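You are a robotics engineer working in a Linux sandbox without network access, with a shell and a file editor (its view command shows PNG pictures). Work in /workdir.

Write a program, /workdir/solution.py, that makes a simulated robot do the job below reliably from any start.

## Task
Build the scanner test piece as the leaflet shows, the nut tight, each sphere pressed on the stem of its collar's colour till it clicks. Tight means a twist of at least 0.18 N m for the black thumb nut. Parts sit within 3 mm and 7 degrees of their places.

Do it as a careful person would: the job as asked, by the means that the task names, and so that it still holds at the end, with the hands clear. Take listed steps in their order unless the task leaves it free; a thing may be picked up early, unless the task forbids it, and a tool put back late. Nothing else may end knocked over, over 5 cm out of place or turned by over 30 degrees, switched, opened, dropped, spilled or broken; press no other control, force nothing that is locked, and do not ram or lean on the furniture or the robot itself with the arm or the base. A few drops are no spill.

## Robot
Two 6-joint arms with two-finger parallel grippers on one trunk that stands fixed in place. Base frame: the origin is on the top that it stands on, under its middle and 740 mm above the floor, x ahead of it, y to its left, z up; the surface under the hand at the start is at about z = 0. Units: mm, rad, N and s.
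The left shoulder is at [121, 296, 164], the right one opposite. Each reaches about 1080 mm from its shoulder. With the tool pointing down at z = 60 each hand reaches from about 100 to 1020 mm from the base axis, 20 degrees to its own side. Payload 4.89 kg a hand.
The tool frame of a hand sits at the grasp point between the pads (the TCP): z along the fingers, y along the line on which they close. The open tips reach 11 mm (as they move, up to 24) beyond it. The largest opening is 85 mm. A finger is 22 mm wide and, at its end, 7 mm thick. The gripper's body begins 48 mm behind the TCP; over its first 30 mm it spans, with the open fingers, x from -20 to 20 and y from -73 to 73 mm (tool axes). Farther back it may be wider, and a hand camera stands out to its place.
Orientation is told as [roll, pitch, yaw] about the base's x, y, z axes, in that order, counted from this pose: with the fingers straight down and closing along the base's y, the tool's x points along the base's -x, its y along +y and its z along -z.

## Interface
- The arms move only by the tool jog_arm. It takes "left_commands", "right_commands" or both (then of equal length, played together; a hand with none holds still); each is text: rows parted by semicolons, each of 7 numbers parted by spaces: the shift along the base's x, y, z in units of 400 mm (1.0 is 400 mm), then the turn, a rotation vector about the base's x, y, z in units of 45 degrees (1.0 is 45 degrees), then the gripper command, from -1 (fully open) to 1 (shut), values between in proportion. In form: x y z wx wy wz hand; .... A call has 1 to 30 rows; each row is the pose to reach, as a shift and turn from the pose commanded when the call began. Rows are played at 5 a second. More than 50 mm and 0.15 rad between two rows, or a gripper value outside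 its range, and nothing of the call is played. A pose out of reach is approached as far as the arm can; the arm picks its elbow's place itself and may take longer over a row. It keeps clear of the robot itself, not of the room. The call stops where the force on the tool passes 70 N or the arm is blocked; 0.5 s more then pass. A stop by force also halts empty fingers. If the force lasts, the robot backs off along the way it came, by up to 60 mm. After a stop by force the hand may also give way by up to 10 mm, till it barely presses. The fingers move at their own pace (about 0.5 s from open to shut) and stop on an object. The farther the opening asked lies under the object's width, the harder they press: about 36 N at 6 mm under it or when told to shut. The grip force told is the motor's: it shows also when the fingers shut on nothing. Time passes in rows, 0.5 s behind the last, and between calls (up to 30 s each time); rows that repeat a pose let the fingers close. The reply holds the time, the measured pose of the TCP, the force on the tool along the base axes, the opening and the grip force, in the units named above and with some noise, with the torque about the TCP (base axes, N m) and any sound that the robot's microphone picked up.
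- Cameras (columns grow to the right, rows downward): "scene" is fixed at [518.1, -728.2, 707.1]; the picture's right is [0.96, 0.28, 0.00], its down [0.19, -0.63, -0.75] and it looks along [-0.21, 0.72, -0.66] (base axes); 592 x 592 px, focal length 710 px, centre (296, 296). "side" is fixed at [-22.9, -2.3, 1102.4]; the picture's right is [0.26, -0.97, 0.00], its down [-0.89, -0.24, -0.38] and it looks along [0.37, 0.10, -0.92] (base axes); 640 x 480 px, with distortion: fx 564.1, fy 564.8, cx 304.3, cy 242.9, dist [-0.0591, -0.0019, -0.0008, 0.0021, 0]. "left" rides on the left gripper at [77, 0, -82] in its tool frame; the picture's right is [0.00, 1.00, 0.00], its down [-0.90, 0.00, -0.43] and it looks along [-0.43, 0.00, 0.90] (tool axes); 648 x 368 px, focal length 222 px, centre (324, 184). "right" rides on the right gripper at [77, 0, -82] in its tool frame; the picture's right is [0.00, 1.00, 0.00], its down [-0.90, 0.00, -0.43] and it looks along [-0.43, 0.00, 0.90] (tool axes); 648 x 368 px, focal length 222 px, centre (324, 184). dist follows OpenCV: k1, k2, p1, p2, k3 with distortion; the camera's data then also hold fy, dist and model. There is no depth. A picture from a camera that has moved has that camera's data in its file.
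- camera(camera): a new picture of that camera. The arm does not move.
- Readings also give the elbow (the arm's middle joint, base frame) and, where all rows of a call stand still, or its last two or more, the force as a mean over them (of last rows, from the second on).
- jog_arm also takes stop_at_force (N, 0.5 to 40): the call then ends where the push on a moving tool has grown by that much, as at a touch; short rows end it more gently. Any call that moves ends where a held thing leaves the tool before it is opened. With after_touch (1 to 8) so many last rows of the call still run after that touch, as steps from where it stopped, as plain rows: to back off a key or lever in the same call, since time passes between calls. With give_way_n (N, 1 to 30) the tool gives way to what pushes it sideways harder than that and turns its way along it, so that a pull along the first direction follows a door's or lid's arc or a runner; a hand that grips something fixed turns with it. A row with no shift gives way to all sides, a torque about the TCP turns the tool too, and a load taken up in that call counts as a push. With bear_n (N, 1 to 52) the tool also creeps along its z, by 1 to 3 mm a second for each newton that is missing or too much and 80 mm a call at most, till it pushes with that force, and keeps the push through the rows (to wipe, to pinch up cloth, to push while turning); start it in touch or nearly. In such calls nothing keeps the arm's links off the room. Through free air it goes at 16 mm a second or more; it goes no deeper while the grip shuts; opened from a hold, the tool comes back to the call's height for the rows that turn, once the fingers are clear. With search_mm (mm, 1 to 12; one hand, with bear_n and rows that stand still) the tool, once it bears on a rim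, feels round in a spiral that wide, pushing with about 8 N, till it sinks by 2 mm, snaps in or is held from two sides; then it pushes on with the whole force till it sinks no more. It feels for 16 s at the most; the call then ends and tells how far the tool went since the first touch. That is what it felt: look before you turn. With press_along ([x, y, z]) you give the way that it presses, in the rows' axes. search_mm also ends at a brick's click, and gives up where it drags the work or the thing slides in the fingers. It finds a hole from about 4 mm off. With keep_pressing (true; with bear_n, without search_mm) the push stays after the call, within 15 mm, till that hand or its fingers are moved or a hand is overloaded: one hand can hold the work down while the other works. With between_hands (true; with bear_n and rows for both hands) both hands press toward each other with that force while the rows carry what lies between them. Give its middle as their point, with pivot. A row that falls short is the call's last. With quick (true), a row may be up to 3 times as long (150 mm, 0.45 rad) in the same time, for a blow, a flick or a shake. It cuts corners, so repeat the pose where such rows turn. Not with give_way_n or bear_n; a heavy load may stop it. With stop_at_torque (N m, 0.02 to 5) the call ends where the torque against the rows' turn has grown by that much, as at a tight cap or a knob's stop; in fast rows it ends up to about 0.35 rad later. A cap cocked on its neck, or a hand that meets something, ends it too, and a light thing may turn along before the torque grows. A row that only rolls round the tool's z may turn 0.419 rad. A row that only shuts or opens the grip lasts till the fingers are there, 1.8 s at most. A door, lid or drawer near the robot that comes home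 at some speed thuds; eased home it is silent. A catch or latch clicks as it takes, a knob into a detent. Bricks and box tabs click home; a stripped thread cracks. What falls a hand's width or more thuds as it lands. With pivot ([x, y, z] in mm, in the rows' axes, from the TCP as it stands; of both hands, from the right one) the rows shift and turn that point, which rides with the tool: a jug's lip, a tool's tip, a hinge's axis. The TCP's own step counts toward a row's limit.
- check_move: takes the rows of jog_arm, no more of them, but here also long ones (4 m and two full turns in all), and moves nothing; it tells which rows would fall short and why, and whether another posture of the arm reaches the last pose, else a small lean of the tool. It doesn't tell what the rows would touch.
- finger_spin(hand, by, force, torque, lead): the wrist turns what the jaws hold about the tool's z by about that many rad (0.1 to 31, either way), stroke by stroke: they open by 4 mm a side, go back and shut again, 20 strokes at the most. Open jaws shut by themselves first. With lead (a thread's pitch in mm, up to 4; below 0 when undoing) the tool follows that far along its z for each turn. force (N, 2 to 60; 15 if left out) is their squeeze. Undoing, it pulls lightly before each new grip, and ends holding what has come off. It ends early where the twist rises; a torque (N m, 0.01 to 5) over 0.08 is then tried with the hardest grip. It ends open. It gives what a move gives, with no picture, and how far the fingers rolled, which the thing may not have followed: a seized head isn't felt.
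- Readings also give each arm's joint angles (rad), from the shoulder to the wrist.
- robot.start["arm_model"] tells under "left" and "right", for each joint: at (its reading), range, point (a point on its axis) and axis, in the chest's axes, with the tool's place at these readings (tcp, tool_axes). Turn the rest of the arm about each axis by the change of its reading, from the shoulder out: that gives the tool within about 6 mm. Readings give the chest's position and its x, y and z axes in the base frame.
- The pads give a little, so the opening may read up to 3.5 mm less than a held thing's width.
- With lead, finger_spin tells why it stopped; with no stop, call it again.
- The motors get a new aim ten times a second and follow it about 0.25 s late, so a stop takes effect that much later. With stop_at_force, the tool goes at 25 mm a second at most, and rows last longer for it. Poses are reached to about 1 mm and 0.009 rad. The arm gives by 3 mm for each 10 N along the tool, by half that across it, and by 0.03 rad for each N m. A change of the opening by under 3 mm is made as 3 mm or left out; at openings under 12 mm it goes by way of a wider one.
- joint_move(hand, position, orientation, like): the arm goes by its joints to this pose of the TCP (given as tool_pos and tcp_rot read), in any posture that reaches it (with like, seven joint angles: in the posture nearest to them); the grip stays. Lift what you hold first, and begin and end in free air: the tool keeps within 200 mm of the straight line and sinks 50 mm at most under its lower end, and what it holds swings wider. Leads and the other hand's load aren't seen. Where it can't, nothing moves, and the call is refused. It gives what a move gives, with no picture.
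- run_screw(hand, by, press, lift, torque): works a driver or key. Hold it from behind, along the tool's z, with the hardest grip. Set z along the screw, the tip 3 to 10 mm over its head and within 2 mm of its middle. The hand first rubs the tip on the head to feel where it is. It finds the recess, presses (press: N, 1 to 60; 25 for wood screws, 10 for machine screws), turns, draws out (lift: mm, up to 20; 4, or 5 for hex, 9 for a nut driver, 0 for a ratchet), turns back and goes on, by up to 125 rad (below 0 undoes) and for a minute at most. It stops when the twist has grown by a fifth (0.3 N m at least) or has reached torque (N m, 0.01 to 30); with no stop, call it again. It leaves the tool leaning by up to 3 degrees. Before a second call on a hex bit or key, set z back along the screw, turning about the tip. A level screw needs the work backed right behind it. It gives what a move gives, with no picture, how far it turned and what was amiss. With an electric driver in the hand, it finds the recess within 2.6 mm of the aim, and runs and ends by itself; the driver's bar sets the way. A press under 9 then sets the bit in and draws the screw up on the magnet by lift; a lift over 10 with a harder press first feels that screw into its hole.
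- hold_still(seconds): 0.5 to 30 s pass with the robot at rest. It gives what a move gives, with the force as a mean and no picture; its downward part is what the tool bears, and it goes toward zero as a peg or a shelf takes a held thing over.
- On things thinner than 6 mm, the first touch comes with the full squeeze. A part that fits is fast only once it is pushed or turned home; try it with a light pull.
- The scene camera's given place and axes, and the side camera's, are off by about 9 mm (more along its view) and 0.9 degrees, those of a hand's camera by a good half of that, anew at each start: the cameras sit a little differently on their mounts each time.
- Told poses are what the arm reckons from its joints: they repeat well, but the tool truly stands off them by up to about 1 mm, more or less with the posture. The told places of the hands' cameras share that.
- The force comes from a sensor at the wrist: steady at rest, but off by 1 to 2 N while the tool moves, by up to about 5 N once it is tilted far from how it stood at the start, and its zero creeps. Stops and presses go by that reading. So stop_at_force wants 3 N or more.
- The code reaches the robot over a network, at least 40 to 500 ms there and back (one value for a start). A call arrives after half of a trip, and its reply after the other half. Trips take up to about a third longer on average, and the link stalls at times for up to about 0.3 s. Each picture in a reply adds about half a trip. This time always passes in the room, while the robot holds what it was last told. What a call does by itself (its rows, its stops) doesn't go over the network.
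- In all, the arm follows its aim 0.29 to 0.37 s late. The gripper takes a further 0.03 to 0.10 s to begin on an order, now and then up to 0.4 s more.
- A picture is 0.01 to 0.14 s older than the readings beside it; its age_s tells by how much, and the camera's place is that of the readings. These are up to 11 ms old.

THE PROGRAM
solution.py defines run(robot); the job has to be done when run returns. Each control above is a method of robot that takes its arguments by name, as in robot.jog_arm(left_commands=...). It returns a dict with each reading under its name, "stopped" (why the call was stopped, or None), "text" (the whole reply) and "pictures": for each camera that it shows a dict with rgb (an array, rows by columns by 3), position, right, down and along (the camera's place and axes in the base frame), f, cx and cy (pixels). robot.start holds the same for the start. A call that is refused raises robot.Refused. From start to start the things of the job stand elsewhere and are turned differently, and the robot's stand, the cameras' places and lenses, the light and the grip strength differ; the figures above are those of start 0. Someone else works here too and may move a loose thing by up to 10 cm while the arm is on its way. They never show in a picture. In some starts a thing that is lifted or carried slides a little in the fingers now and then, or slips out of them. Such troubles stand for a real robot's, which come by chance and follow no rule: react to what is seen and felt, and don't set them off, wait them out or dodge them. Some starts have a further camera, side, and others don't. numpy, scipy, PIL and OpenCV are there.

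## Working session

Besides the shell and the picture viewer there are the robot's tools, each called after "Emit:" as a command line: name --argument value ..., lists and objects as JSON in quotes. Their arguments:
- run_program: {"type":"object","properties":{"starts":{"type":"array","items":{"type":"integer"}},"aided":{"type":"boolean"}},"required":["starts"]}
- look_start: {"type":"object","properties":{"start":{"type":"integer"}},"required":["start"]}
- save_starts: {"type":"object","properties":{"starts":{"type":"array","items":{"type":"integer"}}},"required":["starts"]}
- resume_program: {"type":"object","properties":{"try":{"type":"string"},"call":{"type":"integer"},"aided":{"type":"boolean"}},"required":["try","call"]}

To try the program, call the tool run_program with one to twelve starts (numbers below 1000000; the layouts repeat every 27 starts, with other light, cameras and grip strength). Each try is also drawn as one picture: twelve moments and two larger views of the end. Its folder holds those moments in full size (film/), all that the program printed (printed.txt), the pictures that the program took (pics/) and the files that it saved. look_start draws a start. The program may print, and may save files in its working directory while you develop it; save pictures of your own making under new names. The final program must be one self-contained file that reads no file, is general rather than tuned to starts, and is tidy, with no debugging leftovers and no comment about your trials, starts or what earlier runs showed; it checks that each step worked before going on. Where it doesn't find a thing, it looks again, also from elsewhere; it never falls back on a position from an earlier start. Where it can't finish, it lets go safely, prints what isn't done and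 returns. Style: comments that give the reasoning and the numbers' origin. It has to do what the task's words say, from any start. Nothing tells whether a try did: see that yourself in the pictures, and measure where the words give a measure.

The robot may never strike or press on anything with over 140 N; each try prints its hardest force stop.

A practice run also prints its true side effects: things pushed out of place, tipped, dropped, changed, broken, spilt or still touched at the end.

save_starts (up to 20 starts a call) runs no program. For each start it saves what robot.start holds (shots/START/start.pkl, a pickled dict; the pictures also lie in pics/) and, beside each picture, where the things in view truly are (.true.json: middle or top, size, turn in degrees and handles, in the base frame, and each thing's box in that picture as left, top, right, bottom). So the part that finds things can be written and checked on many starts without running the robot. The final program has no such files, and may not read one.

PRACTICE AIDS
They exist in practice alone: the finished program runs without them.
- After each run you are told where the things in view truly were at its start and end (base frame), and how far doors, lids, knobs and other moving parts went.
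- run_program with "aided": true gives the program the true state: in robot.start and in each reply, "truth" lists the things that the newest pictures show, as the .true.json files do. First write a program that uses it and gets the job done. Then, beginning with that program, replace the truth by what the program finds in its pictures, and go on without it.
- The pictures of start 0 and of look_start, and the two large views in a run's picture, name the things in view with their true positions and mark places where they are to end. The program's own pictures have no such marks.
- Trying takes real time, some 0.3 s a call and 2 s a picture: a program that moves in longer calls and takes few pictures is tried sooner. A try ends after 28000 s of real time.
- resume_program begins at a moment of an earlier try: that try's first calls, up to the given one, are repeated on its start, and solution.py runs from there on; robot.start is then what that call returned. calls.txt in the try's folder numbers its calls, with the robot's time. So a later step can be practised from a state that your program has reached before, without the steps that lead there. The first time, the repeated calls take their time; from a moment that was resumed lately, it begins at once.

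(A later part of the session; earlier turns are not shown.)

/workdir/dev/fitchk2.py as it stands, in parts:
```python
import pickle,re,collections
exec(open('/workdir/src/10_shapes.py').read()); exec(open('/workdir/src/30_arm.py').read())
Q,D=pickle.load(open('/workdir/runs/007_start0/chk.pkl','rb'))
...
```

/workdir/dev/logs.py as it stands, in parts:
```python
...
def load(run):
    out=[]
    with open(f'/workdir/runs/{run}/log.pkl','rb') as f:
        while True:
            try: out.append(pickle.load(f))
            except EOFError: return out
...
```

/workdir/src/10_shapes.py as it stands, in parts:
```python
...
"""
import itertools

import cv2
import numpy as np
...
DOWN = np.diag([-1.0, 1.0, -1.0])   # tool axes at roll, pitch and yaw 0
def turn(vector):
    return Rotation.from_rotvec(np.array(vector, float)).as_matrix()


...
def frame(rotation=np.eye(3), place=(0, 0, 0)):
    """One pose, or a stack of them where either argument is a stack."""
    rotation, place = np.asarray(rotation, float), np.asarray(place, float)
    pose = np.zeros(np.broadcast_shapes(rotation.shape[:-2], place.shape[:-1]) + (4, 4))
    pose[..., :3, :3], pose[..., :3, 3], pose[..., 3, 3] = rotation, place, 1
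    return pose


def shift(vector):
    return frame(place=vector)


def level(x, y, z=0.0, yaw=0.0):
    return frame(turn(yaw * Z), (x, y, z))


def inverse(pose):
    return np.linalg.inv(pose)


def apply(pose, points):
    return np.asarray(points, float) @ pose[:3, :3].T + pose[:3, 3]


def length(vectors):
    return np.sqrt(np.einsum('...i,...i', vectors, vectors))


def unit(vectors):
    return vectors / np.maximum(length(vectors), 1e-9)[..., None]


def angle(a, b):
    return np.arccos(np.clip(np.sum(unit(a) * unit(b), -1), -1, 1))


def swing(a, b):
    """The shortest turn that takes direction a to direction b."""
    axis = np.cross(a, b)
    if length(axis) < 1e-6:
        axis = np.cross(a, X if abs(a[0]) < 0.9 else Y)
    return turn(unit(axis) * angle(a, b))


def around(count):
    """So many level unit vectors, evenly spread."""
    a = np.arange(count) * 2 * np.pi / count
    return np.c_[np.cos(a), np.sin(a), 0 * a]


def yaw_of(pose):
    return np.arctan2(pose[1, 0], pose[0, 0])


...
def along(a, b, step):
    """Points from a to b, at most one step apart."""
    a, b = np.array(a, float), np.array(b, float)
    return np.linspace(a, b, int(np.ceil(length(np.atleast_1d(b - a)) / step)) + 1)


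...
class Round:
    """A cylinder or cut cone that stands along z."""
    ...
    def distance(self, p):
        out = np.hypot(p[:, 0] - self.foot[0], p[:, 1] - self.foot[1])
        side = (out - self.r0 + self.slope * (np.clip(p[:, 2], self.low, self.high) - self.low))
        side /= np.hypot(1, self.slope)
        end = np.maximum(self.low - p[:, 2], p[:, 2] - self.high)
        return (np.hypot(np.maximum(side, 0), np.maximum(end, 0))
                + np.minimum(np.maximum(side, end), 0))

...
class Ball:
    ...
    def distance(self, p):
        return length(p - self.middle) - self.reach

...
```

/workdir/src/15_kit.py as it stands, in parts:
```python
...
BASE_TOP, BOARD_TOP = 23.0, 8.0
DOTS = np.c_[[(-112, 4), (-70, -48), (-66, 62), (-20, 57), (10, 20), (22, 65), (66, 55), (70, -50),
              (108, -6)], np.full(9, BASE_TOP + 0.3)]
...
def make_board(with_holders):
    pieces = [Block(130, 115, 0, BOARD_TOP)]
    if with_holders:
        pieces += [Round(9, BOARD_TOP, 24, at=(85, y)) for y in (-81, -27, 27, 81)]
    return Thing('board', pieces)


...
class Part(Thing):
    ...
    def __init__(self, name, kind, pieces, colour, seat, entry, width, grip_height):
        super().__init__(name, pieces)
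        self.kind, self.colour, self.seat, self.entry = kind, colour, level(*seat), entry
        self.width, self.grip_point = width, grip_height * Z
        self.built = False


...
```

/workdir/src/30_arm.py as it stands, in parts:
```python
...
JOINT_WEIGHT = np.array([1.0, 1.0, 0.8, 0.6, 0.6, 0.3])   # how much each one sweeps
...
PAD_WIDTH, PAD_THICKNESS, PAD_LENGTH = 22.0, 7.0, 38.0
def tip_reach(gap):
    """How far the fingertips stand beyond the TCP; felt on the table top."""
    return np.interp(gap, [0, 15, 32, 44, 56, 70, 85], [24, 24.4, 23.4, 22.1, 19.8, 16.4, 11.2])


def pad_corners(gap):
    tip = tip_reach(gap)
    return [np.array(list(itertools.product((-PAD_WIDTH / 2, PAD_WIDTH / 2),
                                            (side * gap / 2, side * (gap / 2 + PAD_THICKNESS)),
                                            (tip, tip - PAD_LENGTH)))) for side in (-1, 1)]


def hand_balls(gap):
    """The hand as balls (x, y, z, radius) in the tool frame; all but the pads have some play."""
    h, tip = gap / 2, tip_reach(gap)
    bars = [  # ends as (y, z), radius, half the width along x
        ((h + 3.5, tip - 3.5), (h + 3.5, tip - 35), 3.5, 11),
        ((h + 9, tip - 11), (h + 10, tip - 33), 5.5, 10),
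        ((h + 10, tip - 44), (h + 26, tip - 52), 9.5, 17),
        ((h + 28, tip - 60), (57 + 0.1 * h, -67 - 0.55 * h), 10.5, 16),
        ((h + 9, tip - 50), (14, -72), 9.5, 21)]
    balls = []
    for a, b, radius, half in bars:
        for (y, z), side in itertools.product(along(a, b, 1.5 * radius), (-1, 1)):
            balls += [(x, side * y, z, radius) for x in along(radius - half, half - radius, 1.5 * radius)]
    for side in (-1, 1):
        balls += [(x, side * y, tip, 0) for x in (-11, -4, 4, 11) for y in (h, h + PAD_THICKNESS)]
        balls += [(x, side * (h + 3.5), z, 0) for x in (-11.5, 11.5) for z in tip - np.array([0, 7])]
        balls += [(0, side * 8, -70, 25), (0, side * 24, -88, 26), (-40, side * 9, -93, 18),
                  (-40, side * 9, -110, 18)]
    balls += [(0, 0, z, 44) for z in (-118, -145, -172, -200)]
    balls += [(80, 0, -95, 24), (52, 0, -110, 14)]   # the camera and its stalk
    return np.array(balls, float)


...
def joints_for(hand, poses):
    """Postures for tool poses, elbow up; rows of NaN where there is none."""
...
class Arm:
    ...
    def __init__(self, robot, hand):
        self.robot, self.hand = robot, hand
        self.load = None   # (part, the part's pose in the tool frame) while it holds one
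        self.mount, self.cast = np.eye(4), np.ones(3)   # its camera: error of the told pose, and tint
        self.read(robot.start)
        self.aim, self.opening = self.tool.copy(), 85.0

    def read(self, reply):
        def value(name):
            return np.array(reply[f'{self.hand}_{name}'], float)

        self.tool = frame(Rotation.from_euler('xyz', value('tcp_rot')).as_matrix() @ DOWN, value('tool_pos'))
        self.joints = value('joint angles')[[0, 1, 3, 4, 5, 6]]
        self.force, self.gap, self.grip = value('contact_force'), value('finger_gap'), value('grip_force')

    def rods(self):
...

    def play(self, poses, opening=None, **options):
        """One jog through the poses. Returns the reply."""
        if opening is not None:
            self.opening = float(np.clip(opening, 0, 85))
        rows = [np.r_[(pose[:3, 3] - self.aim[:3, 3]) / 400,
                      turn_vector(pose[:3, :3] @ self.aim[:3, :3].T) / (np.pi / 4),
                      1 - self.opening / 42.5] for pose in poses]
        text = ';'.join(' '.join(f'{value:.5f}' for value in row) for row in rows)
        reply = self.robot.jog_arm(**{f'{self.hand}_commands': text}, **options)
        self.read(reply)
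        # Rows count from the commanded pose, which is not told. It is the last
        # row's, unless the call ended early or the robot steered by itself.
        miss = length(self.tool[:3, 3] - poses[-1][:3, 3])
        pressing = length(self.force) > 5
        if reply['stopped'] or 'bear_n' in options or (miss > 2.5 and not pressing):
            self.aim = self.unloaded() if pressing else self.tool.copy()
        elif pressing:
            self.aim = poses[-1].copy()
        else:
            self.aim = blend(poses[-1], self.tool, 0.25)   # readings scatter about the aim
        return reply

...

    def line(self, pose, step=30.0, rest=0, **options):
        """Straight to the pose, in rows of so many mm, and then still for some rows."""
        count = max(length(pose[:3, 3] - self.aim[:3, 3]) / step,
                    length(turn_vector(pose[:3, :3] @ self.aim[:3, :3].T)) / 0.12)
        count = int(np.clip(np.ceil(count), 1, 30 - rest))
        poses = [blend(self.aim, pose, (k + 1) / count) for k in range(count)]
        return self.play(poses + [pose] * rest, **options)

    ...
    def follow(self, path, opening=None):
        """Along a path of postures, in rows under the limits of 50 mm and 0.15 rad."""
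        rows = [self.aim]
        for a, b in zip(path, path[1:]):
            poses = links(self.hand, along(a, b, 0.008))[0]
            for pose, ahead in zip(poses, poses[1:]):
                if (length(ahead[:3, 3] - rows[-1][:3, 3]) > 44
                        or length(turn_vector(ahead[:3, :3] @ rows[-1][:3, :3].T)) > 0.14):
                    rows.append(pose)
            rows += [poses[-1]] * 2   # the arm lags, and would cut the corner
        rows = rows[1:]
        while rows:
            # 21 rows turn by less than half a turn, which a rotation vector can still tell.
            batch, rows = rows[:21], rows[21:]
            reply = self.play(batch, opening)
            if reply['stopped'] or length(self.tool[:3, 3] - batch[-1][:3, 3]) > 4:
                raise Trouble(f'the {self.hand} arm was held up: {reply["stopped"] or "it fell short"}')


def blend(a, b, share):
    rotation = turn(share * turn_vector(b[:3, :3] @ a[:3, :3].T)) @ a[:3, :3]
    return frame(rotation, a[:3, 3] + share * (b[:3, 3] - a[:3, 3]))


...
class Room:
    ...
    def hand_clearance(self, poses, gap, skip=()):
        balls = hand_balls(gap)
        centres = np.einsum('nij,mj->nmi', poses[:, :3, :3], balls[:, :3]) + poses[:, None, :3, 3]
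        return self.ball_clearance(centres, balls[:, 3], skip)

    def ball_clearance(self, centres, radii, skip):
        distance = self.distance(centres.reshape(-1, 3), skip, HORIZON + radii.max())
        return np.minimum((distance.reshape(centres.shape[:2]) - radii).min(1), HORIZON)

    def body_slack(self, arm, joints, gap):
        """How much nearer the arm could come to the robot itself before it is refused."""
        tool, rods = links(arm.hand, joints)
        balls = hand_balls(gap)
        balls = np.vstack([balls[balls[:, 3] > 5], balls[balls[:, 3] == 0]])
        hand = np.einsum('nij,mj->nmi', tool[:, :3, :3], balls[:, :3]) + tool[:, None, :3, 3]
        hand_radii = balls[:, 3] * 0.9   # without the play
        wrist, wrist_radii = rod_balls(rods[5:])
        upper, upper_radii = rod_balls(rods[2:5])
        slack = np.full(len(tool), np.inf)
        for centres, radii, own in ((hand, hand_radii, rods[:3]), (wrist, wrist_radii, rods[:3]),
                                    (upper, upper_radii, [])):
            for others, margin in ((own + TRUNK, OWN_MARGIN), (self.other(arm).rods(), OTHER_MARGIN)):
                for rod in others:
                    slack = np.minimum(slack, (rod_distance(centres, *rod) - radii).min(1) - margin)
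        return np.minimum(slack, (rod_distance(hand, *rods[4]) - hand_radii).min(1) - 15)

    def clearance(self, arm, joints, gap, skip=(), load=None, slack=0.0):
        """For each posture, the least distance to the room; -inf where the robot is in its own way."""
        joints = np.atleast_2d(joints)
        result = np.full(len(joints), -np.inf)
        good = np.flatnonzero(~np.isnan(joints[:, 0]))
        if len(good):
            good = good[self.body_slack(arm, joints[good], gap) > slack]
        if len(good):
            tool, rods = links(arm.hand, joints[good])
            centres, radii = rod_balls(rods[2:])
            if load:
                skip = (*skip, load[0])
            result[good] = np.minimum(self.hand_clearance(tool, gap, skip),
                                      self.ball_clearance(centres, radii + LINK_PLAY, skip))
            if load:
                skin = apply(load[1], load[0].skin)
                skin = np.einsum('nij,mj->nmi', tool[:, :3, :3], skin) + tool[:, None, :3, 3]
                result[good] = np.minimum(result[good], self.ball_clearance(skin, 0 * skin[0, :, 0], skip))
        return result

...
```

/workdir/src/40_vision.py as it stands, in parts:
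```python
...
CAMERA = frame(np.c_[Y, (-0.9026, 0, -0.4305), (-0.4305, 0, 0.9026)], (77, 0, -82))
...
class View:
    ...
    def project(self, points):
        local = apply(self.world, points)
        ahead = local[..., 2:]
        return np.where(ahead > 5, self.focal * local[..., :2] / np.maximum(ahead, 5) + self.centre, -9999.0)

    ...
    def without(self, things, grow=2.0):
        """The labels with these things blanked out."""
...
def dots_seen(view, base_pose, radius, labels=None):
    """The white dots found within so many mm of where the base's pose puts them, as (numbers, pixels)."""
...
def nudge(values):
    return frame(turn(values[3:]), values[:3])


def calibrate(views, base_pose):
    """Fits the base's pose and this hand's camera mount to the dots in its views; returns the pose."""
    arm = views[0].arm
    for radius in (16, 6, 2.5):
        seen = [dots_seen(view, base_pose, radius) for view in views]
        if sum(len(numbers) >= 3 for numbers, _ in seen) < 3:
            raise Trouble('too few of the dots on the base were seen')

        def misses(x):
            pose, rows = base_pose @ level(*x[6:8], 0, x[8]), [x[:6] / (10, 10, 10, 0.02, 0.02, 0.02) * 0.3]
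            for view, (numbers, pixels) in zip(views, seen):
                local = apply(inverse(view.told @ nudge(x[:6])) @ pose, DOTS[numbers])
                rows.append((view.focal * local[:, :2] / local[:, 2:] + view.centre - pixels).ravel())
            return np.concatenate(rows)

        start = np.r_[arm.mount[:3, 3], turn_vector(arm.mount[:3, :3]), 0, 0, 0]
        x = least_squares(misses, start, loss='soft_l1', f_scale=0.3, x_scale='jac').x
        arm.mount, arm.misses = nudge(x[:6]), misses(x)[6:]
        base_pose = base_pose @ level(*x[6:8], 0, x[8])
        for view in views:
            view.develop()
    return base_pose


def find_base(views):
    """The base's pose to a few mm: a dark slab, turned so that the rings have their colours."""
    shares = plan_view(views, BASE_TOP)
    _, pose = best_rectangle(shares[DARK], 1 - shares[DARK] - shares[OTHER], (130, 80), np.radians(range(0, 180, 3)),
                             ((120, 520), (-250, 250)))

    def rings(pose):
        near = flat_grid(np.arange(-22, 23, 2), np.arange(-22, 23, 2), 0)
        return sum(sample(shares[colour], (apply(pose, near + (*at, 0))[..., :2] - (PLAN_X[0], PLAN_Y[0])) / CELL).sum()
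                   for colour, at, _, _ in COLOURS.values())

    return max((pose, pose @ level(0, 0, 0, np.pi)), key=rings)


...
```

```bash
cd /workdir; sed -n 55,125p runs/009_start26/printed.txt | cut -c1-200; sed -n 58,78p runs/008_start26/printed.txt | cut -c1-330; cat dev/exp0.py | head -60
```

```text
left t 68.7 to [227.1  45.1 250. ] at [227.1  44.6 250.9] [-0.1  0.2 -0.1] F [ 0.2  0.  -0.5] gap 35.7 stop None [] 0.5s
left t 71.9 to [452. 369. 220.] at [451.8 369.4 219.7] [ 0.1 -0.1 89.9] F [-0.8 -0.9 -0.9] gap 35.7 stop None [] 1.3s
left t 73.2 to [452. 369. 104.] at [452.2 368.2 104. ] [-0.1  0.  89.8] F [-0.4 -0.2 -0.4] gap 35.7 stop None [] 0.6s
left t 74.4 to [451.8 369.8 104. ] at [452.6 369.2 103.7] [-0.2  0.  89.8] F [ 0.1 -0.2  0. ] gap 35.7 stop None [] 0.7s
left t 75.6 to [452. 369.  64.] at [451.6 368.9  64.1] [ 0.2 -0.3 90.3] F [-0.3 -0.6  0.2] gap 35.7 stop None [] 0.5s
left t 77.4 to [452. 369.  64.] at [451.6 368.9  64.3] [ 0.2 -0.2 90.3] F [-0.2 -0.8  0.3] gap 14.8 stop None [] 1.2s
   >> {'stopped': None, 'time_s': 77.4, 'left_tool_pos': [451.6, 368.9, 64.3], 'left_tcp_rot': [0.004, -0.004, 1.576], 'left_contact_force': [-0.2, -0.8, 0.3], 'left_mean force': [-0.12, -0.86, 0.3], 
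left t 78.9 to [452. 369.  94.] at [451.8 368.4  94.1] [ 0.   0.3 89.8] F [-0.1  0.1 -1. ] gap 14.8 stop None [] 1.1s
left t 80.8 to [452. 369. 280.] at [452.  369.2 279.7] [-0.1  0.1 90.2] F [-0.5 -0.1 -0.8] gap 14.8 stop None [] 1.6s
left t 84.2 to [234.6 -65.7 280. ] at [234.  -64.8 279.9] [-0.2 -0.4 -0.1] F [-0.4  0.2  0. ] gap 14.8 stop None [] 2.4s
left t 85.7 to [234.6 -65.7 102. ] at [235.  -65.7 102.6] [-0.2  0.  -0.1] F [ 0.6  0.5 -0.8] gap 14.8 stop None [] 1.3s
left t 86.9 to [234.2 -65.7 101.4] at [234.6 -66.3 101.3] [-0.1  0.  -0.1] F [ 0.5  0.7 -0.3] gap 14.8 stop None [] 0.8s
stem exp 79
left t 89.7 to [234.6 -65.7  75. ] at [234.8 -65.8  79.3] [-0.1  0.  -0.1] F [-0.4  0.1 -0.1] gap 14.8 stop stopped in row 9 (left hand): the force on the tool changed by as much as was asked; the com
  PUSH 4 [234.8 -65.8  79.3] [-0.4  0.1 -0.1] True []
left t 90.8 to [234.6 -65.7  75. ] at [234.8 -65.9  79.3] [-0.1  0.   0. ] F [ 0.1 -0.1 -0.2] gap 14.8 stop stopped in row 2 (left hand): the force on the tool changed by as much as was asked; the com
  PUSH 4 [234.8 -65.9  79.3] [ 0.1 -0.1 -0.2] True []
left t 92.1 to [234.6 -65.7  75. ] at [234.9 -66.   79.3] [0.  0.1 0. ] F [ 0.1 -0.3  0.1] gap 14.8 stop stopped in row 2 (left hand): the force on the tool changed by as much as was asked; the comman
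  PUSH 8 [234.9 -66.   79.3] [ 0.1 -0.3  0.1] True []
left t 95.1 to [234.9 -66.   79.3] at [235.3 -66.3  70.4] [ 0.  -0.1  0.1] F [ 0.   2.4 16. ] gap 14.8 stop None [] 3.0s
   >> {'stopped': None, 'time_s': 95.1, 'left_tool_pos': [235.3, -66.3, 70.4], 'left_tcp_rot': [0.0, -0.002, 0.002], 'left_contact_force': [0.0, 2.4, 16.0], 'left_mean force': [0.05, 2.35, 14.14], 'le
left t 97.1 to [235.3 -66.3  74.4] at [235.3 -66.3  70.4] [0.2 0.2 0. ] F [ 1.7 -0.6  4.9] gap 14.8 stop None [] 2.2s
   >> {'stopped': None, 'time_s': 97.1, 'left_tool_pos': [235.3, -66.3, 70.4], 'left_tcp_rot': [0.004, 0.004, 0.0], 'left_contact_force': [1.7, -0.6, 4.9], 'left_mean force': [1.68, -0.35, 5.74], 'lef
left t 100.0 to [235.3 -66.3  70.4] at [235.5 -66.1  65.3] [ 0.1  0.2 -0. ] F [-1.2  4.8 20.1] gap 14.8 stop None [] 2.9s
   >> {'stopped': None, 'time_s': 100.0, 'left_tool_pos': [235.5, -66.1, 65.3], 'left_tcp_rot': [0.002, 0.004, 0.0], 'left_contact_force': [-1.2, 4.8, 20.1], 'left_mean force': [-0.17, 3.14, 16.14], '
left t 102.7 to [235.5 -66.1  65.3] at [235.6 -66.1  65.4] [ 0.1  0.2 -0. ] F [-0.6  0.2 -0.2] gap 35.7 stop None [] 1.6s
left t 104.4 to [234.6 -65.7 280. ] at [232.8 -64.8 271.4] [0.1 0.1 0. ] F [-0.3 -0.6 -0.7] gap 35.7 stop None [] 1.1s
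   TRUTH {'name': 'yellow stem', 'centre': [234.0, -66.0, 59.0], 'size': [15.0, 15.0, 72.0], 'yaw': 173.0, 'tilt': 0, 'foot_top_z': [23.0, 95.0]}
left t 106.7 to [314. 207. 280.] at [315.  206.6 280.6] [-0.1  0.2  0. ] F [-0.1 -0.3 -0.7] gap 60.4 stop None [] 1.0s
left t 108.5 to [314. 207.  60.] at [313.6 207.1  59.7] [0.1 0.  0. ] F [-0.8 -0.4 -0.7] gap 60.4 stop None [] 0.7s
left t 109.7 to [314.4 206.9  60.3] at [314.8 206.9  59.9] [ 0.  -0.2  0. ] F [-0.8  0.  -0.2] gap 60.4 stop None [] 0.5s
left t 110.9 to [314. 207.  40.] at [313.  207.4  40.4] [ 0.  -0.1  0. ] F [ 0.4 -0.5  0.1] gap 60.4 stop None [] 0.5s
left t 112.6 to [314. 207.  40.] at [313.7 207.2  40.9] [ 0.  -0.1  0. ] F [-0.3 -0.3  0.3] gap 39.5 stop None [] 1.2s
   >> {'stopped': None, 'time_s': 112.6, 'left_tool_pos': [313.7, 207.2, 40.9], 'left_tcp_rot': [0.0, -0.002, 0.0], 'left_contact_force': [-0.3, -0.3, 0.3], 'left_mean force': [-0.34, -0.37, 0.8], 'le
left t 114.6 to [314. 207. 280.] at [313.8 207.1 279. ] [0.1 0.  0. ] F [-0.2 -0.7 -0.5] gap 39.5 stop None [] 1.1s
left t 116.4 to [228.9  44.1 280. ] at [228.3  43.2 280. ] [0.1 0.  0. ] F [-0.4  0.6 -1. ] gap 39.5 stop None [] 1.0s
left t 117.7 to [228.9  44.1 168. ] at [229.2  44.6 168.6] [0.1 0.  0. ] F [ 0.1  0.3 -0.5] gap 39.5 stop None [] 0.8s
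left t 118.9 to [228.5  43.7 167.4] at [229.2  43.9 167.3] [0.1 0.  0. ] F [ 0.   0.4 -0.3] gap 39.5 stop None [] 0.9s
pin top 163 seat 157
left t 120.9 to [228.9  44.1 149. ] at [229.2  43.8 157.8] [0.1 0.1 0. ] F [ 0.  -0.3  1.4] gap 39.5 stop stopped in row 6 (left hand): the force on the tool changed by as much as was asked; the comma
  PUSH 4 [229.2  43.8 157.8] [ 0.  -0.3  1.4] True []
left t 122.0 to [228.9  44.1 149. ] at [229.5  44.2 157.8] [-0.1  0.1  0. ] F [-0.5 -0.9  1.2] gap 39.5 stop stopped in row 3 (left hand): the force on the tool changed by as much as was asked; the co
  PUSH 4 [229.5  44.2 157.8] [-0.5 -0.9  1.2] True []
left t 123.3 to [228.9  44.1 149. ] at [229.3  43.9 157.8] [-0.1  0.   0. ] F [-0.6 -0.2  0.9] gap 39.5 stop stopped in row 3 (left hand): the force on the tool changed by as much as was asked; the co
  PUSH 8 [229.3  43.9 157.8] [-0.6 -0.2  0.9] True []
left t 124.7 to [228.9  44.1 149. ] at [229.5  44.  157.8] [-0.1  0.   0. ] F [-0.2 -0.3  1.4] gap 39.5 stop stopped in row 3 (left hand): the force on the tool changed by as much as was asked; the co
  PUSH 12 [229.5  44.  157.8] [-0.2 -0.3  1.4] True []
left t 126.2 to [228.9  44.1 149. ] at [229.2  44.4 156.7] [-0.1  0.1  0. ] F [-0.6 -0.7 -1.1] gap 39.5 stop stopped in row 3 (left hand): the force on the tool changed by as much as was asked; the co
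  PUSH 16 [229.2  44.4 156.7] [-0.6 -0.7 -1.1] True ['heard: snap']
left t 127.6 to [228.9  44.1 149. ] at [229.8  43.8 156.4] [ 0.1 -0.4  0. ] F [-0.6 -0.9 17.4] gap 39.5 stop None [] 1.0s
  PUSH 20 [229.8  43.8 156.4] [-0.6 -0.9 17.4] False []
left t 130.8 to [229.8  43.8 156.4] at [230.2  43.  156.4] [ 0.1 -0.6  0. ] F [-0.6 -0.1 24.5] gap 39.5 stop None [] 2.5s
   >> {'stopped': None, 'time_s': 130.8, 'left_tool_pos': [230.2, 43.0, 156.4], 'left_tcp_rot': [0.002, -0.01, 0.0], 'left_contact_force': [-0.6, -0.1, 24.5], 'left_mean force': [-0.54, -0.11, 23.58],
   TRUTH {'name': 'blue collar sphere', 'centre': [231.0, 43.0, 148.0], 'size': [40.0, 40.0, 48.0], 'yaw': 179.0, 'tilt': 1, 'foot_top_z': [123.0, 172.0]}
left t 132.9 to [230.2  43.  160.4] at [229.7  43.7 156.3] [-0.1  0.1  0. ] F [-0.9 -0.5 15.4] gap 39.5 stop None [] 1.6s
   >> {'stopped': None, 'time_s': 132.9, 'left_tool_pos': [229.7, 43.7, 156.3], 'left_tcp_rot': [-0.002, 0.002, 0.0], 'left_contact_force': [-0.9, -0.5, 15.4], 'left_mean force': [-0.66, -0.38, 15.52]
left t 135.9 to [229.7  43.7 156.3] at [229.6  43.9 156.3] [-0.1  0.1  0. ] F [-0.8 -1.1  9.7] gap 39.5 stop None [] 2.4s
   >> {'stopped': None, 'time_s': 135.9, 'left_tool_pos': [229.6, 43.9, 156.3], 'left_tcp_rot': [-0.002, 0.002, 0.0], 'left_contact_force': [-0.8, -1.1, 9.7], 'left_mean force': [-0.74, -0.96, 10.16],
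left t 138.1 to [229.6  43.9 156.3] at [229.6  43.9 156.4] [-0.1  0.1  0. ] F [-0.9 -0.6 -0.4] gap 60.8 stop None [] 1.4s
left t 139.4 to [228.9  44.1 280. ] at [228.   44.6 276.4] [-0.1  0.4  0. ] F [-0.9 -0.3 -1. ] gap 60.8 stop None [] 0.9s
   TRUTH {'name': 'blue collar sphere', 'centre': [229.0, 45.0, 148.0], 'size': [40.0, 40.0, 48.0], 'yaw': 179.0, 'tilt': 0, 'foot_top_z': [124.0, 172.0]}
   TRUTH {'name': 'blue stem', 'centre': [229.0, 45.0, 77.0], 'size': [15.0, 15.0, 108.0], 'yaw': 176.0, 'tilt': 0, 'foot_top_z': [23.0, 131.0]}
[ 0.42402405  0.26495963 -0.8660254 ]
left t 141.9 to [330. 250. 250.] at [329.5 250.1 250.2] [ 0.2  0.1 32.1] F [-0.2 -0.2  0.2] gap 48.6 stop None [] 1.0s
left t 143.5 to [250.8 262.3 116.5] at [251.3 262.3 116.8] [ -0.1 -30.2  32. ] F [0.7 1.  0.2] gap 48.6 stop None [] 0.7s
left t 144.6 to [280.5 280.8  55.9] at [261.4 268.3  96.2] [ -0.  -30.2  31.9] F [-0.8  0.7  0.1] gap 48.6 stop None [] 0.5s
left t 145.5 to [299.6 293.3  15.6] at [261.3 268.3  95.7] [ -0.  -30.2  31.9] F [-0.6  1.1  0.1] gap 48.6 stop None [] 0.5s
left t 146.5 to [293.2 288.8  29.9] at [261.3 268.3  95.7] [ -0.  -30.2  31.9] F [-0.5  1.   0.2] gap 48.6 stop None [] 0.6s
left t 148.7 to [293.2 288.8  29.9] at [261.3 268.3  95.7] [ -0.  -30.2  31.9] F [-0.4  0.9  0.2] gap 19.8 stop None [] 1.0s
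   >> {'stopped': None, 'time_s': 148.7, 'left_tool_pos': [261.3, 268.3, 95.7], 'left_tcp_rot': [0.0, -0.527, 0.557], 'left_contact_force': [-0.4, 0.9, 0.2], 'left_mean force': [-0.55, 0.93, 0.05], 'l
left t 150.3 to [293.2 288.8 229.9] at [293.  289.2 230.6] [  0.2 -29.8  32.1] F [-0.1  0.3 -0.7] gap 19.8 stop None [] 0.8s
right t 68.2 to [ 373.  -341.    51.6] at [ 372.7 -341.    51.4] [-0.  -0.2  0.2] F [0.6 0.5 1. ] gap 44.1 stop None [] 0.6s
right t 69.4 to [ 373.3 -341.    51.9] at [ 373.6 -341.4   51.5] [ 0.  -0.3  0.2] F [0.4 0.2 1.2] gap 44.1 stop None [] 0.5s
right t 70.6 to [ 373.  -341.    36.6] at [ 372.6 -341.1   37.1] [-0.5 -0.1 -0.3] F [ 0.  -0.1  0.5] gap 44.1 stop None [] 0.7s
right t 72.6 to [ 373.  -341.    36.6] at [ 372.6 -341.    37.2] [-0.5 -0.1 -0.3] F [ 0.4 -0.2  1.2] gap 27.7 stop None [] 1.5s
   >> {'stopped': None, 'time_s': 72.6, 'right_tool_pos': [372.6, -341.0, 37.2], 'right_tcp_rot': [-0.009, -0.002, -0.005], 'right_contact_force': [0.4, -0.2, 1.2], 'right_mean force': [0.39, -0.09, 1.01], 'right_wrist_torque': [0.05, 0.05, 0.0], 'right_finger_gap': 27.7, 'right_grip_force': 28.5}
right t 74.0 to [ 373. -341.  170.] at [ 373.1 -340.8  169.2] [0.4 0.1 0.3] F [ 0.1 -0.2 -0.1] gap 27.7 stop None [] 1.2s
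right t 76.3 to [302.   -6.8 170. ] at [301.9  -6.8 170.5] [-0.2  0.1  2.6] F [ 0.8 -0.2 -0.5] gap 27.7 stop None [] 1.8s
right t 77.5 to [302.   -6.8 102.6] at [302.   -7.6 102.1] [-0.2  0.2  3.1] F [0.5 0.  0. ] gap 27.7 stop None [] 1.1s
right t 78.7 to [302.1  -6.1 103.2] at [302.1  -6.4 103.2] [-0.2  0.2  3.1] F [ 0.3 -0.3  0.2] gap 27.7 stop None [] 0.8s
right t 80.3 to [302.   -6.8  82.6] at [302.   -6.2  96.9] [-0.1  0.1  3.1] F [-0.2 -0.4  0.2] gap 27.7 stop stopped in row 5 (right hand): the force on the tool changed by as much as was asked; the commanded pose now lies on the row's line, as far along as the tool got [] 1.3s
   >> {'stopped': "stopped in row 5 (right hand): the force on the tool changed by as much as was asked; the commanded pose now lies on the row's line, as far along as the tool got", 'time_s': 80.3, 'right_tool_pos': [302.0, -6.2, 96.9], 'right_tcp_rot': [-0.002, 0.002, 0.054], 'right_contact_force': [-0.2, -0.4, 0.2], 'right_wr
stud top at 97.63529411764705
   >> {'stopped': None, 'time_s': 143.6, 'right_tool_pos': [301.4, -7.0, 93.5], 'right_tcp_rot': [0.003, -0.01, -1.859], 'right_contact_force': [0.1, 0.1, 0.1], 'right_mean force': [0.06, 0.19, 0.19], 'right_wrist_torque': [-0.03, 0.0, 0.0], 'right_finger_gap': 41.0, 'right_grip_force': 0.1, 'fingers rolled': 17.628, 'strokes': 
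   TRUTH {'name': 'black thumb nut', 'centre': [301.0, -7.0, 66.0], 'size': [28.0, 28.0, 17.0], 'yaw': -2.0, 'tilt': 0, 'foot_top_z': [57.0, 74.0]}
   >> {'stopped': None, 'time_s': 207.4, 'right_tool_pos': [301.3, -6.8, 89.9], 'right_tcp_rot': [0.003, -0.01, -1.855], 'right_contact_force': [0.5, 0.1, -0.4], 'right_mean force': [0.61, 0.07, -0.37], 'right_wrist_torque': [-0.03, 0.06, 0.01], 'right_finger_gap': 41.0, 'right_grip_force': 0.2, 'fingers rolled': 15.708, 'stroke
   TRUTH {'name': 'black thumb nut', 'centre': [301.0, -7.0, 63.0], 'size': [28.0, 28.0, 17.0], 'yaw': 179.0, 'tilt': 0, 'foot_top_z': [54.0, 71.0]}
   >> {'stopped': 'the twist at the wrist rose to the torque asked for', 'time_s': 243.3, 'right_tool_pos': [301.0, -6.6, 88.6], 'right_tcp_rot': [-0.01, -0.014, -0.895], 'right_contact_force': [0.4, -0.4, 0.6], 'right_mean force': [0.42, -0.42, 0.62], 'right_wrist_torque': [0.05, 0.05, 0.0], 'right_finger_gap': 41.0, 'right_gri
   TRUTH {'name': 'black thumb nut', 'centre': [301.0, -7.0, 61.0], 'size': [28.0, 28.0, 17.0], 'yaw': 175.0, 'tilt': 0, 'foot_top_z': [53.0, 70.0]}
   >> {'stopped': 'the twist at the wrist rose to the torque asked for', 'time_s': 255.3, 'right_tool_pos': [301.0, -6.8, 88.8], 'right_tcp_rot': [-0.01, -0.014, -0.916], 'right_contact_force': [0.6, 0.0, -0.3], 'right_mean force': [0.64, 0.15, -0.08], 'right_wrist_torque': [-0.01, 0.08, -0.01], 'right_finger_gap': 41.0, 'right_
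   TRUTH {'name': 'black thumb nut', 'centre': [301.0, -7.0, 61.0], 'size': [28.0, 28.0, 17.0], 'yaw': 175.0, 'tilt': 0, 'foot_top_z': [53.0, 70.0]}
import numpy as np, time, pickle
from scipy.spatial.transform import Rotation as Rot
from PIL import Image
DOWN = np.diag([-1.0, 1.0, -1.0])
def rv(v): return Rot.from_rotvec(np.asarray(v,float)).as_matrix()
def rpy2R(r): return Rot.from_euler('xyz', r).as_matrix() @ DOWN
def R2rpy(R): return Rot.from_matrix(R @ DOWN.T).as_euler('xyz')
def pose(yaw=0,pitch=0,roll=0): return rpy2R(np.radians([roll,pitch,yaw]))
class Arm:
    def __init__(s, robot, h):
        s.r=robot; s.h=h; s.g=-1.0; s.read(robot.start); s.sync()
    def read(s,o):
        s.o=o; s.p=np.array(o[s.h+'_tool_pos'],float); s.R=rpy2R(o[s.h+'_tcp_rot']); s.F=np.array(o[s.h+'_contact_force']); s.gap=o[s.h+'_finger_gap']
    def sync(s): s.cp=s.p.copy(); s.cR=s.R.copy()
    def rows(s,p,R,g,step,n=None):
        d=np.asarray(p,float)-s.cp; w=Rot.from_matrix(R@s.cR.T).as_rotvec()
        n=n or max(1,int(np.ceil(max(np.linalg.norm(d)/step,np.linalg.norm(w)/0.14))))
        return [np.r_[d*k/n/400,w*k/n/(np.pi/4),g] for k in range(1,n+1)]
    def go(s,p=None,R=None,gap=None,step=45,hold=0,v=False,**kw):
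        p=s.cp if p is None else np.asarray(p,float); R=s.cR if R is None else R
        if gap is not None: s.g=float(np.clip(1-2*gap/85,-1,1))
        rows=s.rows(p,R,s.g,step); rows+= [rows[-1]]*hold
        t=time.time()
        o=s.r.jog_arm(**{s.h+'_commands':';'.join(' '.join('%.5f'%x for x in r) for r in rows)},**kw)
        s.read(o)
        if o['stopped'] or kw: s.sync()
        else: s.cp=p.copy(); s.cR=R.copy()
        print(s.h,'t',o['time_s'],'to',np.round(p,1),'at',s.p,np.round(np.degrees(R2rpy(s.R)),1),'F',s.F,'gap',s.gap,'stop',o['stopped'],list(o['pictures']),'%.1fs'%(time.time()-t))
        if v: print(o['text'])
        return o
    def shot(s,name):
        o=s.r.camera(camera=s.h); P=o['pictures'][s.h]
        pickle.dump({k:(v if k!='pictures' else {h:dict(x) for h,x in v.items()}) for k,v in o.items()},open(name+'.pkl','wb'))
        return P
    def look(s,target,dist,yaw,el):
        # camera looks at target, from direction of elevation el (90 = straight down)
        R=pose(yaw,-(90-el-25.5))
        al=R@np.array([-0.4305,0,0.9026]); c=np.asarray(target)-al*dist
        return c-R@np.array([77,0,-82.]),R
def tip(g): return np.interp(g,[0,15,32,44,56,70,85],[24,24.4,23.4,22.1,19.8,16.4,11.2])
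def brief(o,h):
    print('   >>',{k:v for k,v in o.items() if k not in('text','pictures','truth','chest axes','chest position','arm_model') and not k.startswith('left' if h=='right' else 'right') and 'joint' not in k and 'elbow' not in k})
def mv(A,p,R=None,trim=False,**kw):
    A.sync(); o=A.go(p,R,**kw)
    if trim:
        A.go(A.cp+(np.array(p)-A.p),R,hold=1)
    return o
def truth(robot,name):
    for c in ('scene','side'):
        for t in robot.camera(camera=c)['truth']:
            if t['name']==name: print('   TRUTH',t); return t
def pick(A,xy,z,yaw,w,sq=6):
    Rm=pose(yaw); mv(A,[*A.p[:2],max(A.p[2],170)]); mv(A,[*xy,170],Rm,gap=min(85,w+16)); mv(A,[*xy,z+15],Rm,trim=True); mv(A,[*xy,z],Rm,hold=1)
    o=A.go(gap=max(0,w-sq),hold=3); brief(o,A.h); mv(A,[*xy,170],Rm)
```

```bash
cd /workdir; python3 - <<'E'
import re
p='src/15_kit.py'; s=open(p).read()
s=s.replace("""        pieces += [Round(9, BOARD_TOP, 24, at=(85, y)) for y in (-81, -27, 27, 81)]
""","""        pieces += [Round(10, BOARD_TOP, 24, at=(85, y)) for y in (-81, -27, 27, 81)]
        pieces += [Round(14, BOARD_TOP, 11, at=(x, y)) for x in (-80, 5) for y in (-45, 45)]
""")
open(p,'w').write(s)

p='src/30_arm.py'; s=open(p).read()
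s=s.replace("""        self.mount, self.cast = np.eye(4), np.ones(3)   # its camera: error of the told pose, and tint
""","""        self.mount, self.cast = np.eye(4), np.ones(3)   # its camera: error of the told pose, and tint
        self.zero, self.snaps = np.zeros(3), 0          # the force read in free air; snaps heard
""")
s=s.replace("""        self.force, self.gap, self.grip = value('contact_force'), value('finger_gap'), value('grip_force')
""","""        self.force, self.gap = value('contact_force') - self.zero, value('finger_gap')
        self.snaps += bool(re.search('heard:.*(snap|click)', reply.get('text', '')))

    def tare(self):
        self.zero, self.force = self.zero + self.force, np.zeros(3)

    def grips(self, part):
        \"\"\"Whether the opening is that of the part; the pads give by up to 3.5 mm.\"\"\"
        return -4.5 < self.gap - part.width < 2.5
""")
old=s[s.index("        miss = length(self.tool[:3, 3] - poses[-1][:3, 3])"):s.index("    def line(self")]
new='''        free = self.yielded(-self.force)
        if reply['stopped'] or 'bear_n' in options or length(free[:3, 3] - poses[-1][:3, 3]) > 3:
            self.aim = free
        else:
            self.aim = blend(poses[-1], free, 0.25)   # the tool scatters about the aim
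        return reply

    def yielded(self, force, pose=None):
        """Where a force would push the tool: it gives 0.3 mm/N along itself, half that across."""
        pose = self.tool if pose is None else pose
        return shift(pose[:3, :3] @ (force @ pose[:3, :3] * (0.15, 0.15, 0.3))) @ pose

'''
s=s.replace(old,new)
s=s.replace("""        free = self.yielded(-self.force)
""","""        if in_air:
            self.tare()
        free = self.yielded(-self.force)
""")
s=s.replace("def play(self, poses, opening=None, **options):","def play(self, poses, opening=None, in_air=False, **options):")
s=s.replace("reply = self.play(batch, opening)","reply = self.play(batch, opening, in_air=True)")
open(p,'w').write(s)

p='src/10_shapes.py'; s=open(p).read()
s=s.replace("import itertools\n","import itertools\nimport re\n")
open(p,'w').write(s)

p='src/40_vision.py'; s=open(p).read()
s=s.replace("        arm.mount, arm.misses = nudge(x[:6]), misses(x)[6:]\n","        arm.mount = nudge(x[:6])\n        note('calibrate', arm.hand, x, np.std(misses(x)[6:]), len(misses(x)) // 2 - 3)  #dev\n")
s=s.replace('''def find_base(views):''','''def base_in(view, base_pose, things):
    """The base's pose as this one picture has it, and so free of the arm's error in this posture."""
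    numbers, pixels = dots_seen(view, base_pose, 5, view.without(things))
    if len(numbers) < 2:
        return None

    def misses(x):
        seen = view.project(apply(base_pose @ nudge(x), DOTS[numbers]))
        return np.r_[(seen - pixels).ravel(), 0.25 * x / (1.5, 1.5, 0.6, 0.002, 0.002, 0.01)]

    result = least_squares(misses, np.zeros(6), loss='soft_l1', f_scale=0.4, x_scale='jac')
    note('base_in', numbers, result.x[:3], np.degrees(result.x[3:]), np.abs(result.fun[:-6]).max())  #dev
    return base_pose @ nudge(result.x) if np.median(np.abs(result.fun[:-6])) < 0.6 else None


def find_base(views):''')
open(p,'w').write(s)
E
cat > src/50_plan.py <<'E'


# ------------------------------------------------------------------- grips

APPROACH = 45.0      # the fingers come and go along their own line from this far
HOVER = 10.0         # a held part is measured this far over what takes it
LEAST_ROOM = 0.8     # for the fingertips; a light touch of the table does no harm


def holds(part):
    """Ways to hold a part, as its poses in the tool frame, and what each one risks.

    The fingers always close across the part's axis, so that they square it up.
    They may be pitched about that line, and touch it with any spot of the pads.
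    """
    poses, risks = [], []
    for pitch, across, depth in itertools.product(np.radians(range(-90, 91, 15)), (0, -3.5, 3.5, -6.5, 6.5),
                                                  (3.5, 5, 7, 10, 14)):
        held = frame(turn(pitch * Y) @ DOWN, (across, 0, tip_reach(part.width) - depth)) @ shift(-part.grip_point)
        margin = min(depth, PAD_WIDTH / 2 - abs(across))
        risk = 0.5 * max(8 - margin, 0) + 0.05 * abs(across) + abs(pitch) * (0.7 if part.kind == 'sphere' else 4)
        if part.kind == 'sphere':
            # Seen from too nearly above, the ball hides its collar.
            risk += 6 * max(0.65 - angle(apply(inverse(held), CAMERA[:3, 3]) - part.grip_point, Z), 0)
        poses.append(held)
        risks.append(risk)
    return np.array(poses), np.array(risks)


class Stances:
    """Where a hand may stand to hold a part at a pose: for each hold, at any turn about the part's axis."""

    def __init__(self, room, arm, part, pose, held, rise):
        self.room, self.arm, self.part, self.rise = room, arm, part, rise
        count = 4 if part.kind == 'plate' else 24
        spins = frame(turn(np.arange(count)[:, None] * 2 * np.pi / count * Z))
        self.tools = pose @ spins @ inverse(np.reshape(held, (-1, 1, 4, 4)))
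        # A first cost, from what is quick to tell: reach, lean and the room for the pads.
        tools, corners = self.tools.reshape(-1, 4, 4), np.vstack(pad_corners(part.width))
        pads = room.ball_clearance(carried(tools, corners), np.zeros(len(corners)), (part,))
        cost = (0.2 * length((joints_for(arm.hand, tools) - arm.joints) * JOINT_WEIGHT)
                + angle(tools[:, :3, 2], -Z) + 0.5 * np.maximum(4 - pads, 0))
        self.cost = np.where(np.isnan(cost) | (pads < LEAST_ROOM), np.inf, cost).reshape(-1, count)

    def best(self, hold=0):
        """The cost, the tool's pose and the opening with which the whole arm has most room."""
        good = np.isfinite(self.cost[hold])
        tools, cost, width = self.tools[hold, good], self.cost[hold, good], self.part.width
        result = np.inf, None, None

        def room_at(poses, gap):
            return self.room.clearance(self.arm, joints_for(self.arm.hand, poses), gap, (self.part,))

        for rise in (0, self.rise, self.rise / 2):
            good = room_at(shift(rise * Z) @ tools, width) > LEAST_ROOM
            tools, cost = tools[good], cost[good]
        for opening, extra in ((width + 14, 0), (width + 7, 1.5)):
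            if len(tools) and result[0] > cost.min() + extra:
                least = np.min([room_at(tools @ shift(-back * Z), opening) for back in (0, APPROACH / 2, APPROACH)], 0)
                # Raised off the support, what is left is the room to the neighbours.
                aside = self.room.hand_clearance(shift(6 * Z) @ tools, opening, (self.part,))
                total = np.where(least > LEAST_ROOM, cost + extra + 0.7 * np.maximum(6.5 - aside, 0), np.inf)
                if total.min() < result[0]:
                    result = total.min(), tools[np.argmin(total)], opening
        return result


def choose_hold(room, arm, part, goal):
    """The best way to take a part that also lets the hand set it at the goal.

    Returns the part's pose in the tool frame, the tool's pose and the opening, or None.
    """
    held, risks = holds(part)
    ends = [Stances(room, arm, part, pose, held, rise) for pose, rise in
            ((part.pose, part.lift), (goal, part.entry + HOVER)) if pose is not None]
    bounds = risks + sum(end.cost.min(1) for end in ends)
    best_cost, best = np.inf, None
    for hold in np.argsort(bounds):
        if bounds[hold] >= best_cost - 0.2:
            break
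        cost, tool, opening = ends[0].best(hold)
        if np.isfinite(cost):
            cost += risks[hold] + sum(end.best(hold)[0] for end in ends[1:])
            if cost < best_cost:
                best_cost, best = cost, (held[hold], tool, opening)
    note('hold', part.name, arm.hand, best_cost, best and describe(part, *best))  #dev
    return best


def aligned(part, pose, seat):
    """The seat, turned about the part's axis so that the part at this pose has to turn least."""
    local = inverse(seat) @ pose
    yaw = yaw_of(swing(local[:3, 2], Z) @ local[:3, :3])
    return seat @ level(0, 0, 0, np.round(yaw / (np.pi / 2)) * np.pi / 2 if part.kind == 'plate' else yaw)


def pointing(target, back):
    """Tool poses that point at a target from so far back, from above and aslant, at any roll."""
    leans = [np.eye(3)] + [turn(np.radians(tilt) * axis) for tilt in (22, 44) for axis in around(8)]
    rotations = np.array([lean @ turn(roll * np.pi / 6 * Z) @ DOWN for lean in leans for roll in range(12)])
    return frame(rotations, target - back * rotations[:, :, 2])


def lookouts(room, arm, target, back, earlier=(), axis=None, skip=()):
    """Poses from which the hand's camera sees the target, the best first.

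    A good one is near, close to the arm's posture, off the earlier lines of
    sight, and side-on to the given axis.
    """
    poses = np.vstack([pointing(target, back + more) for more in (0, 60, 140)])
    joints, eyes = joints_for(arm.hand, poses), (poses @ CAMERA)[:, :3, 3]
    cost = (0.8 * length((joints - arm.joints) * JOINT_WEIGHT) + length(eyes - target) / 60
            + 2 * np.maximum(angle(eyes - target, Z) - 0.8, 0))
    for view in earlier:
        cost += 4 * np.maximum(0.8 - angle(eyes - target, view.place - target), 0)
    if axis is not None:
        cost += 2 * (unit(eyes - target) @ axis) ** 2
    order = np.argsort(cost)[:np.isfinite(cost).sum()]
    for batch in np.array_split(order, len(order) // 16 + 1):
        gap = part_gap = arm.gap if arm.load else 85
        for k in batch[room.clearance(arm, joints[batch], gap, load=arm.load) > 15]:
            if room.distance(along(target, eyes[k], 6)[3:], skip).min() > 4:
                yield poses[k]
E
python3 - <<'E'
p='/workdir/src/50_plan.py'; s=open(p).read()
s=s.replace("        gap = part_gap = arm.gap if arm.load else 85\n        for k in batch[room.clearance(arm, joints[batch], gap, load=arm.load) > 15]:","        for k in batch[room.clearance(arm, joints[batch], arm.gap, load=arm.load) > 15]:")
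open(p,'w').write(s)
p='/workdir/src/10_shapes.py'; s=open(p).read()
s=s.replace('''def length(vectors):''','''def carried(poses, points):
    """The points at each pose of a stack."""
    return points @ poses[:, :3, :3].transpose(0, 2, 1) + poses[:, None, :3, 3]


def length(vectors):''')
open(p,'w').write(s)
p='/workdir/src/30_arm.py'; s=open(p).read()
s=s.replace("""        centres = np.einsum('nij,mj->nmi', poses[:, :3, :3], balls[:, :3]) + poses[:, None, :3, 3]
        return self.ball_clearance(centres, balls[:, 3], skip)""","""        return self.ball_clearance(carried(poses, balls[:, :3]), balls[:, 3], skip)""")
s=s.replace("""        hand = np.einsum('nij,mj->nmi', tool[:, :3, :3], balls[:, :3]) + tool[:, None, :3, 3]
""","""        hand = carried(tool, balls[:, :3])
""")
s=s.replace("""                skin = apply(load[1], load[0].skin)
                skin = np.einsum('nij,mj->nmi', tool[:, :3, :3], skin) + tool[:, None, :3, 3]
""","""                skin = carried(tool @ load[1], load[0].skin)
""")
s=s.replace("def hand_balls(gap):","@functools.lru_cache(maxsize=64)\ndef hand_balls(gap):")
s=s.replace("self.force, self.gap = value('contact_force') - self.zero, value('finger_gap')","self.force, self.gap = value('contact_force') - self.zero, float(value('finger_gap'))")
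open(p,'w').write(s)
p='/workdir/src/10_shapes.py'; s=open(p).read()
s=s.replace("import itertools\n","import functools\nimport itertools\n")
open(p,'w').write(s)
p='/workdir/src/15_kit.py'; s=open(p).read()
s=s.replace("""        self.built = False
""","""        self.lift = 35.0   # clears a stem's holder, and what else is low
        self.built = False
""")
open(p,'w').write(s)
E
```

```text
(no output)
```

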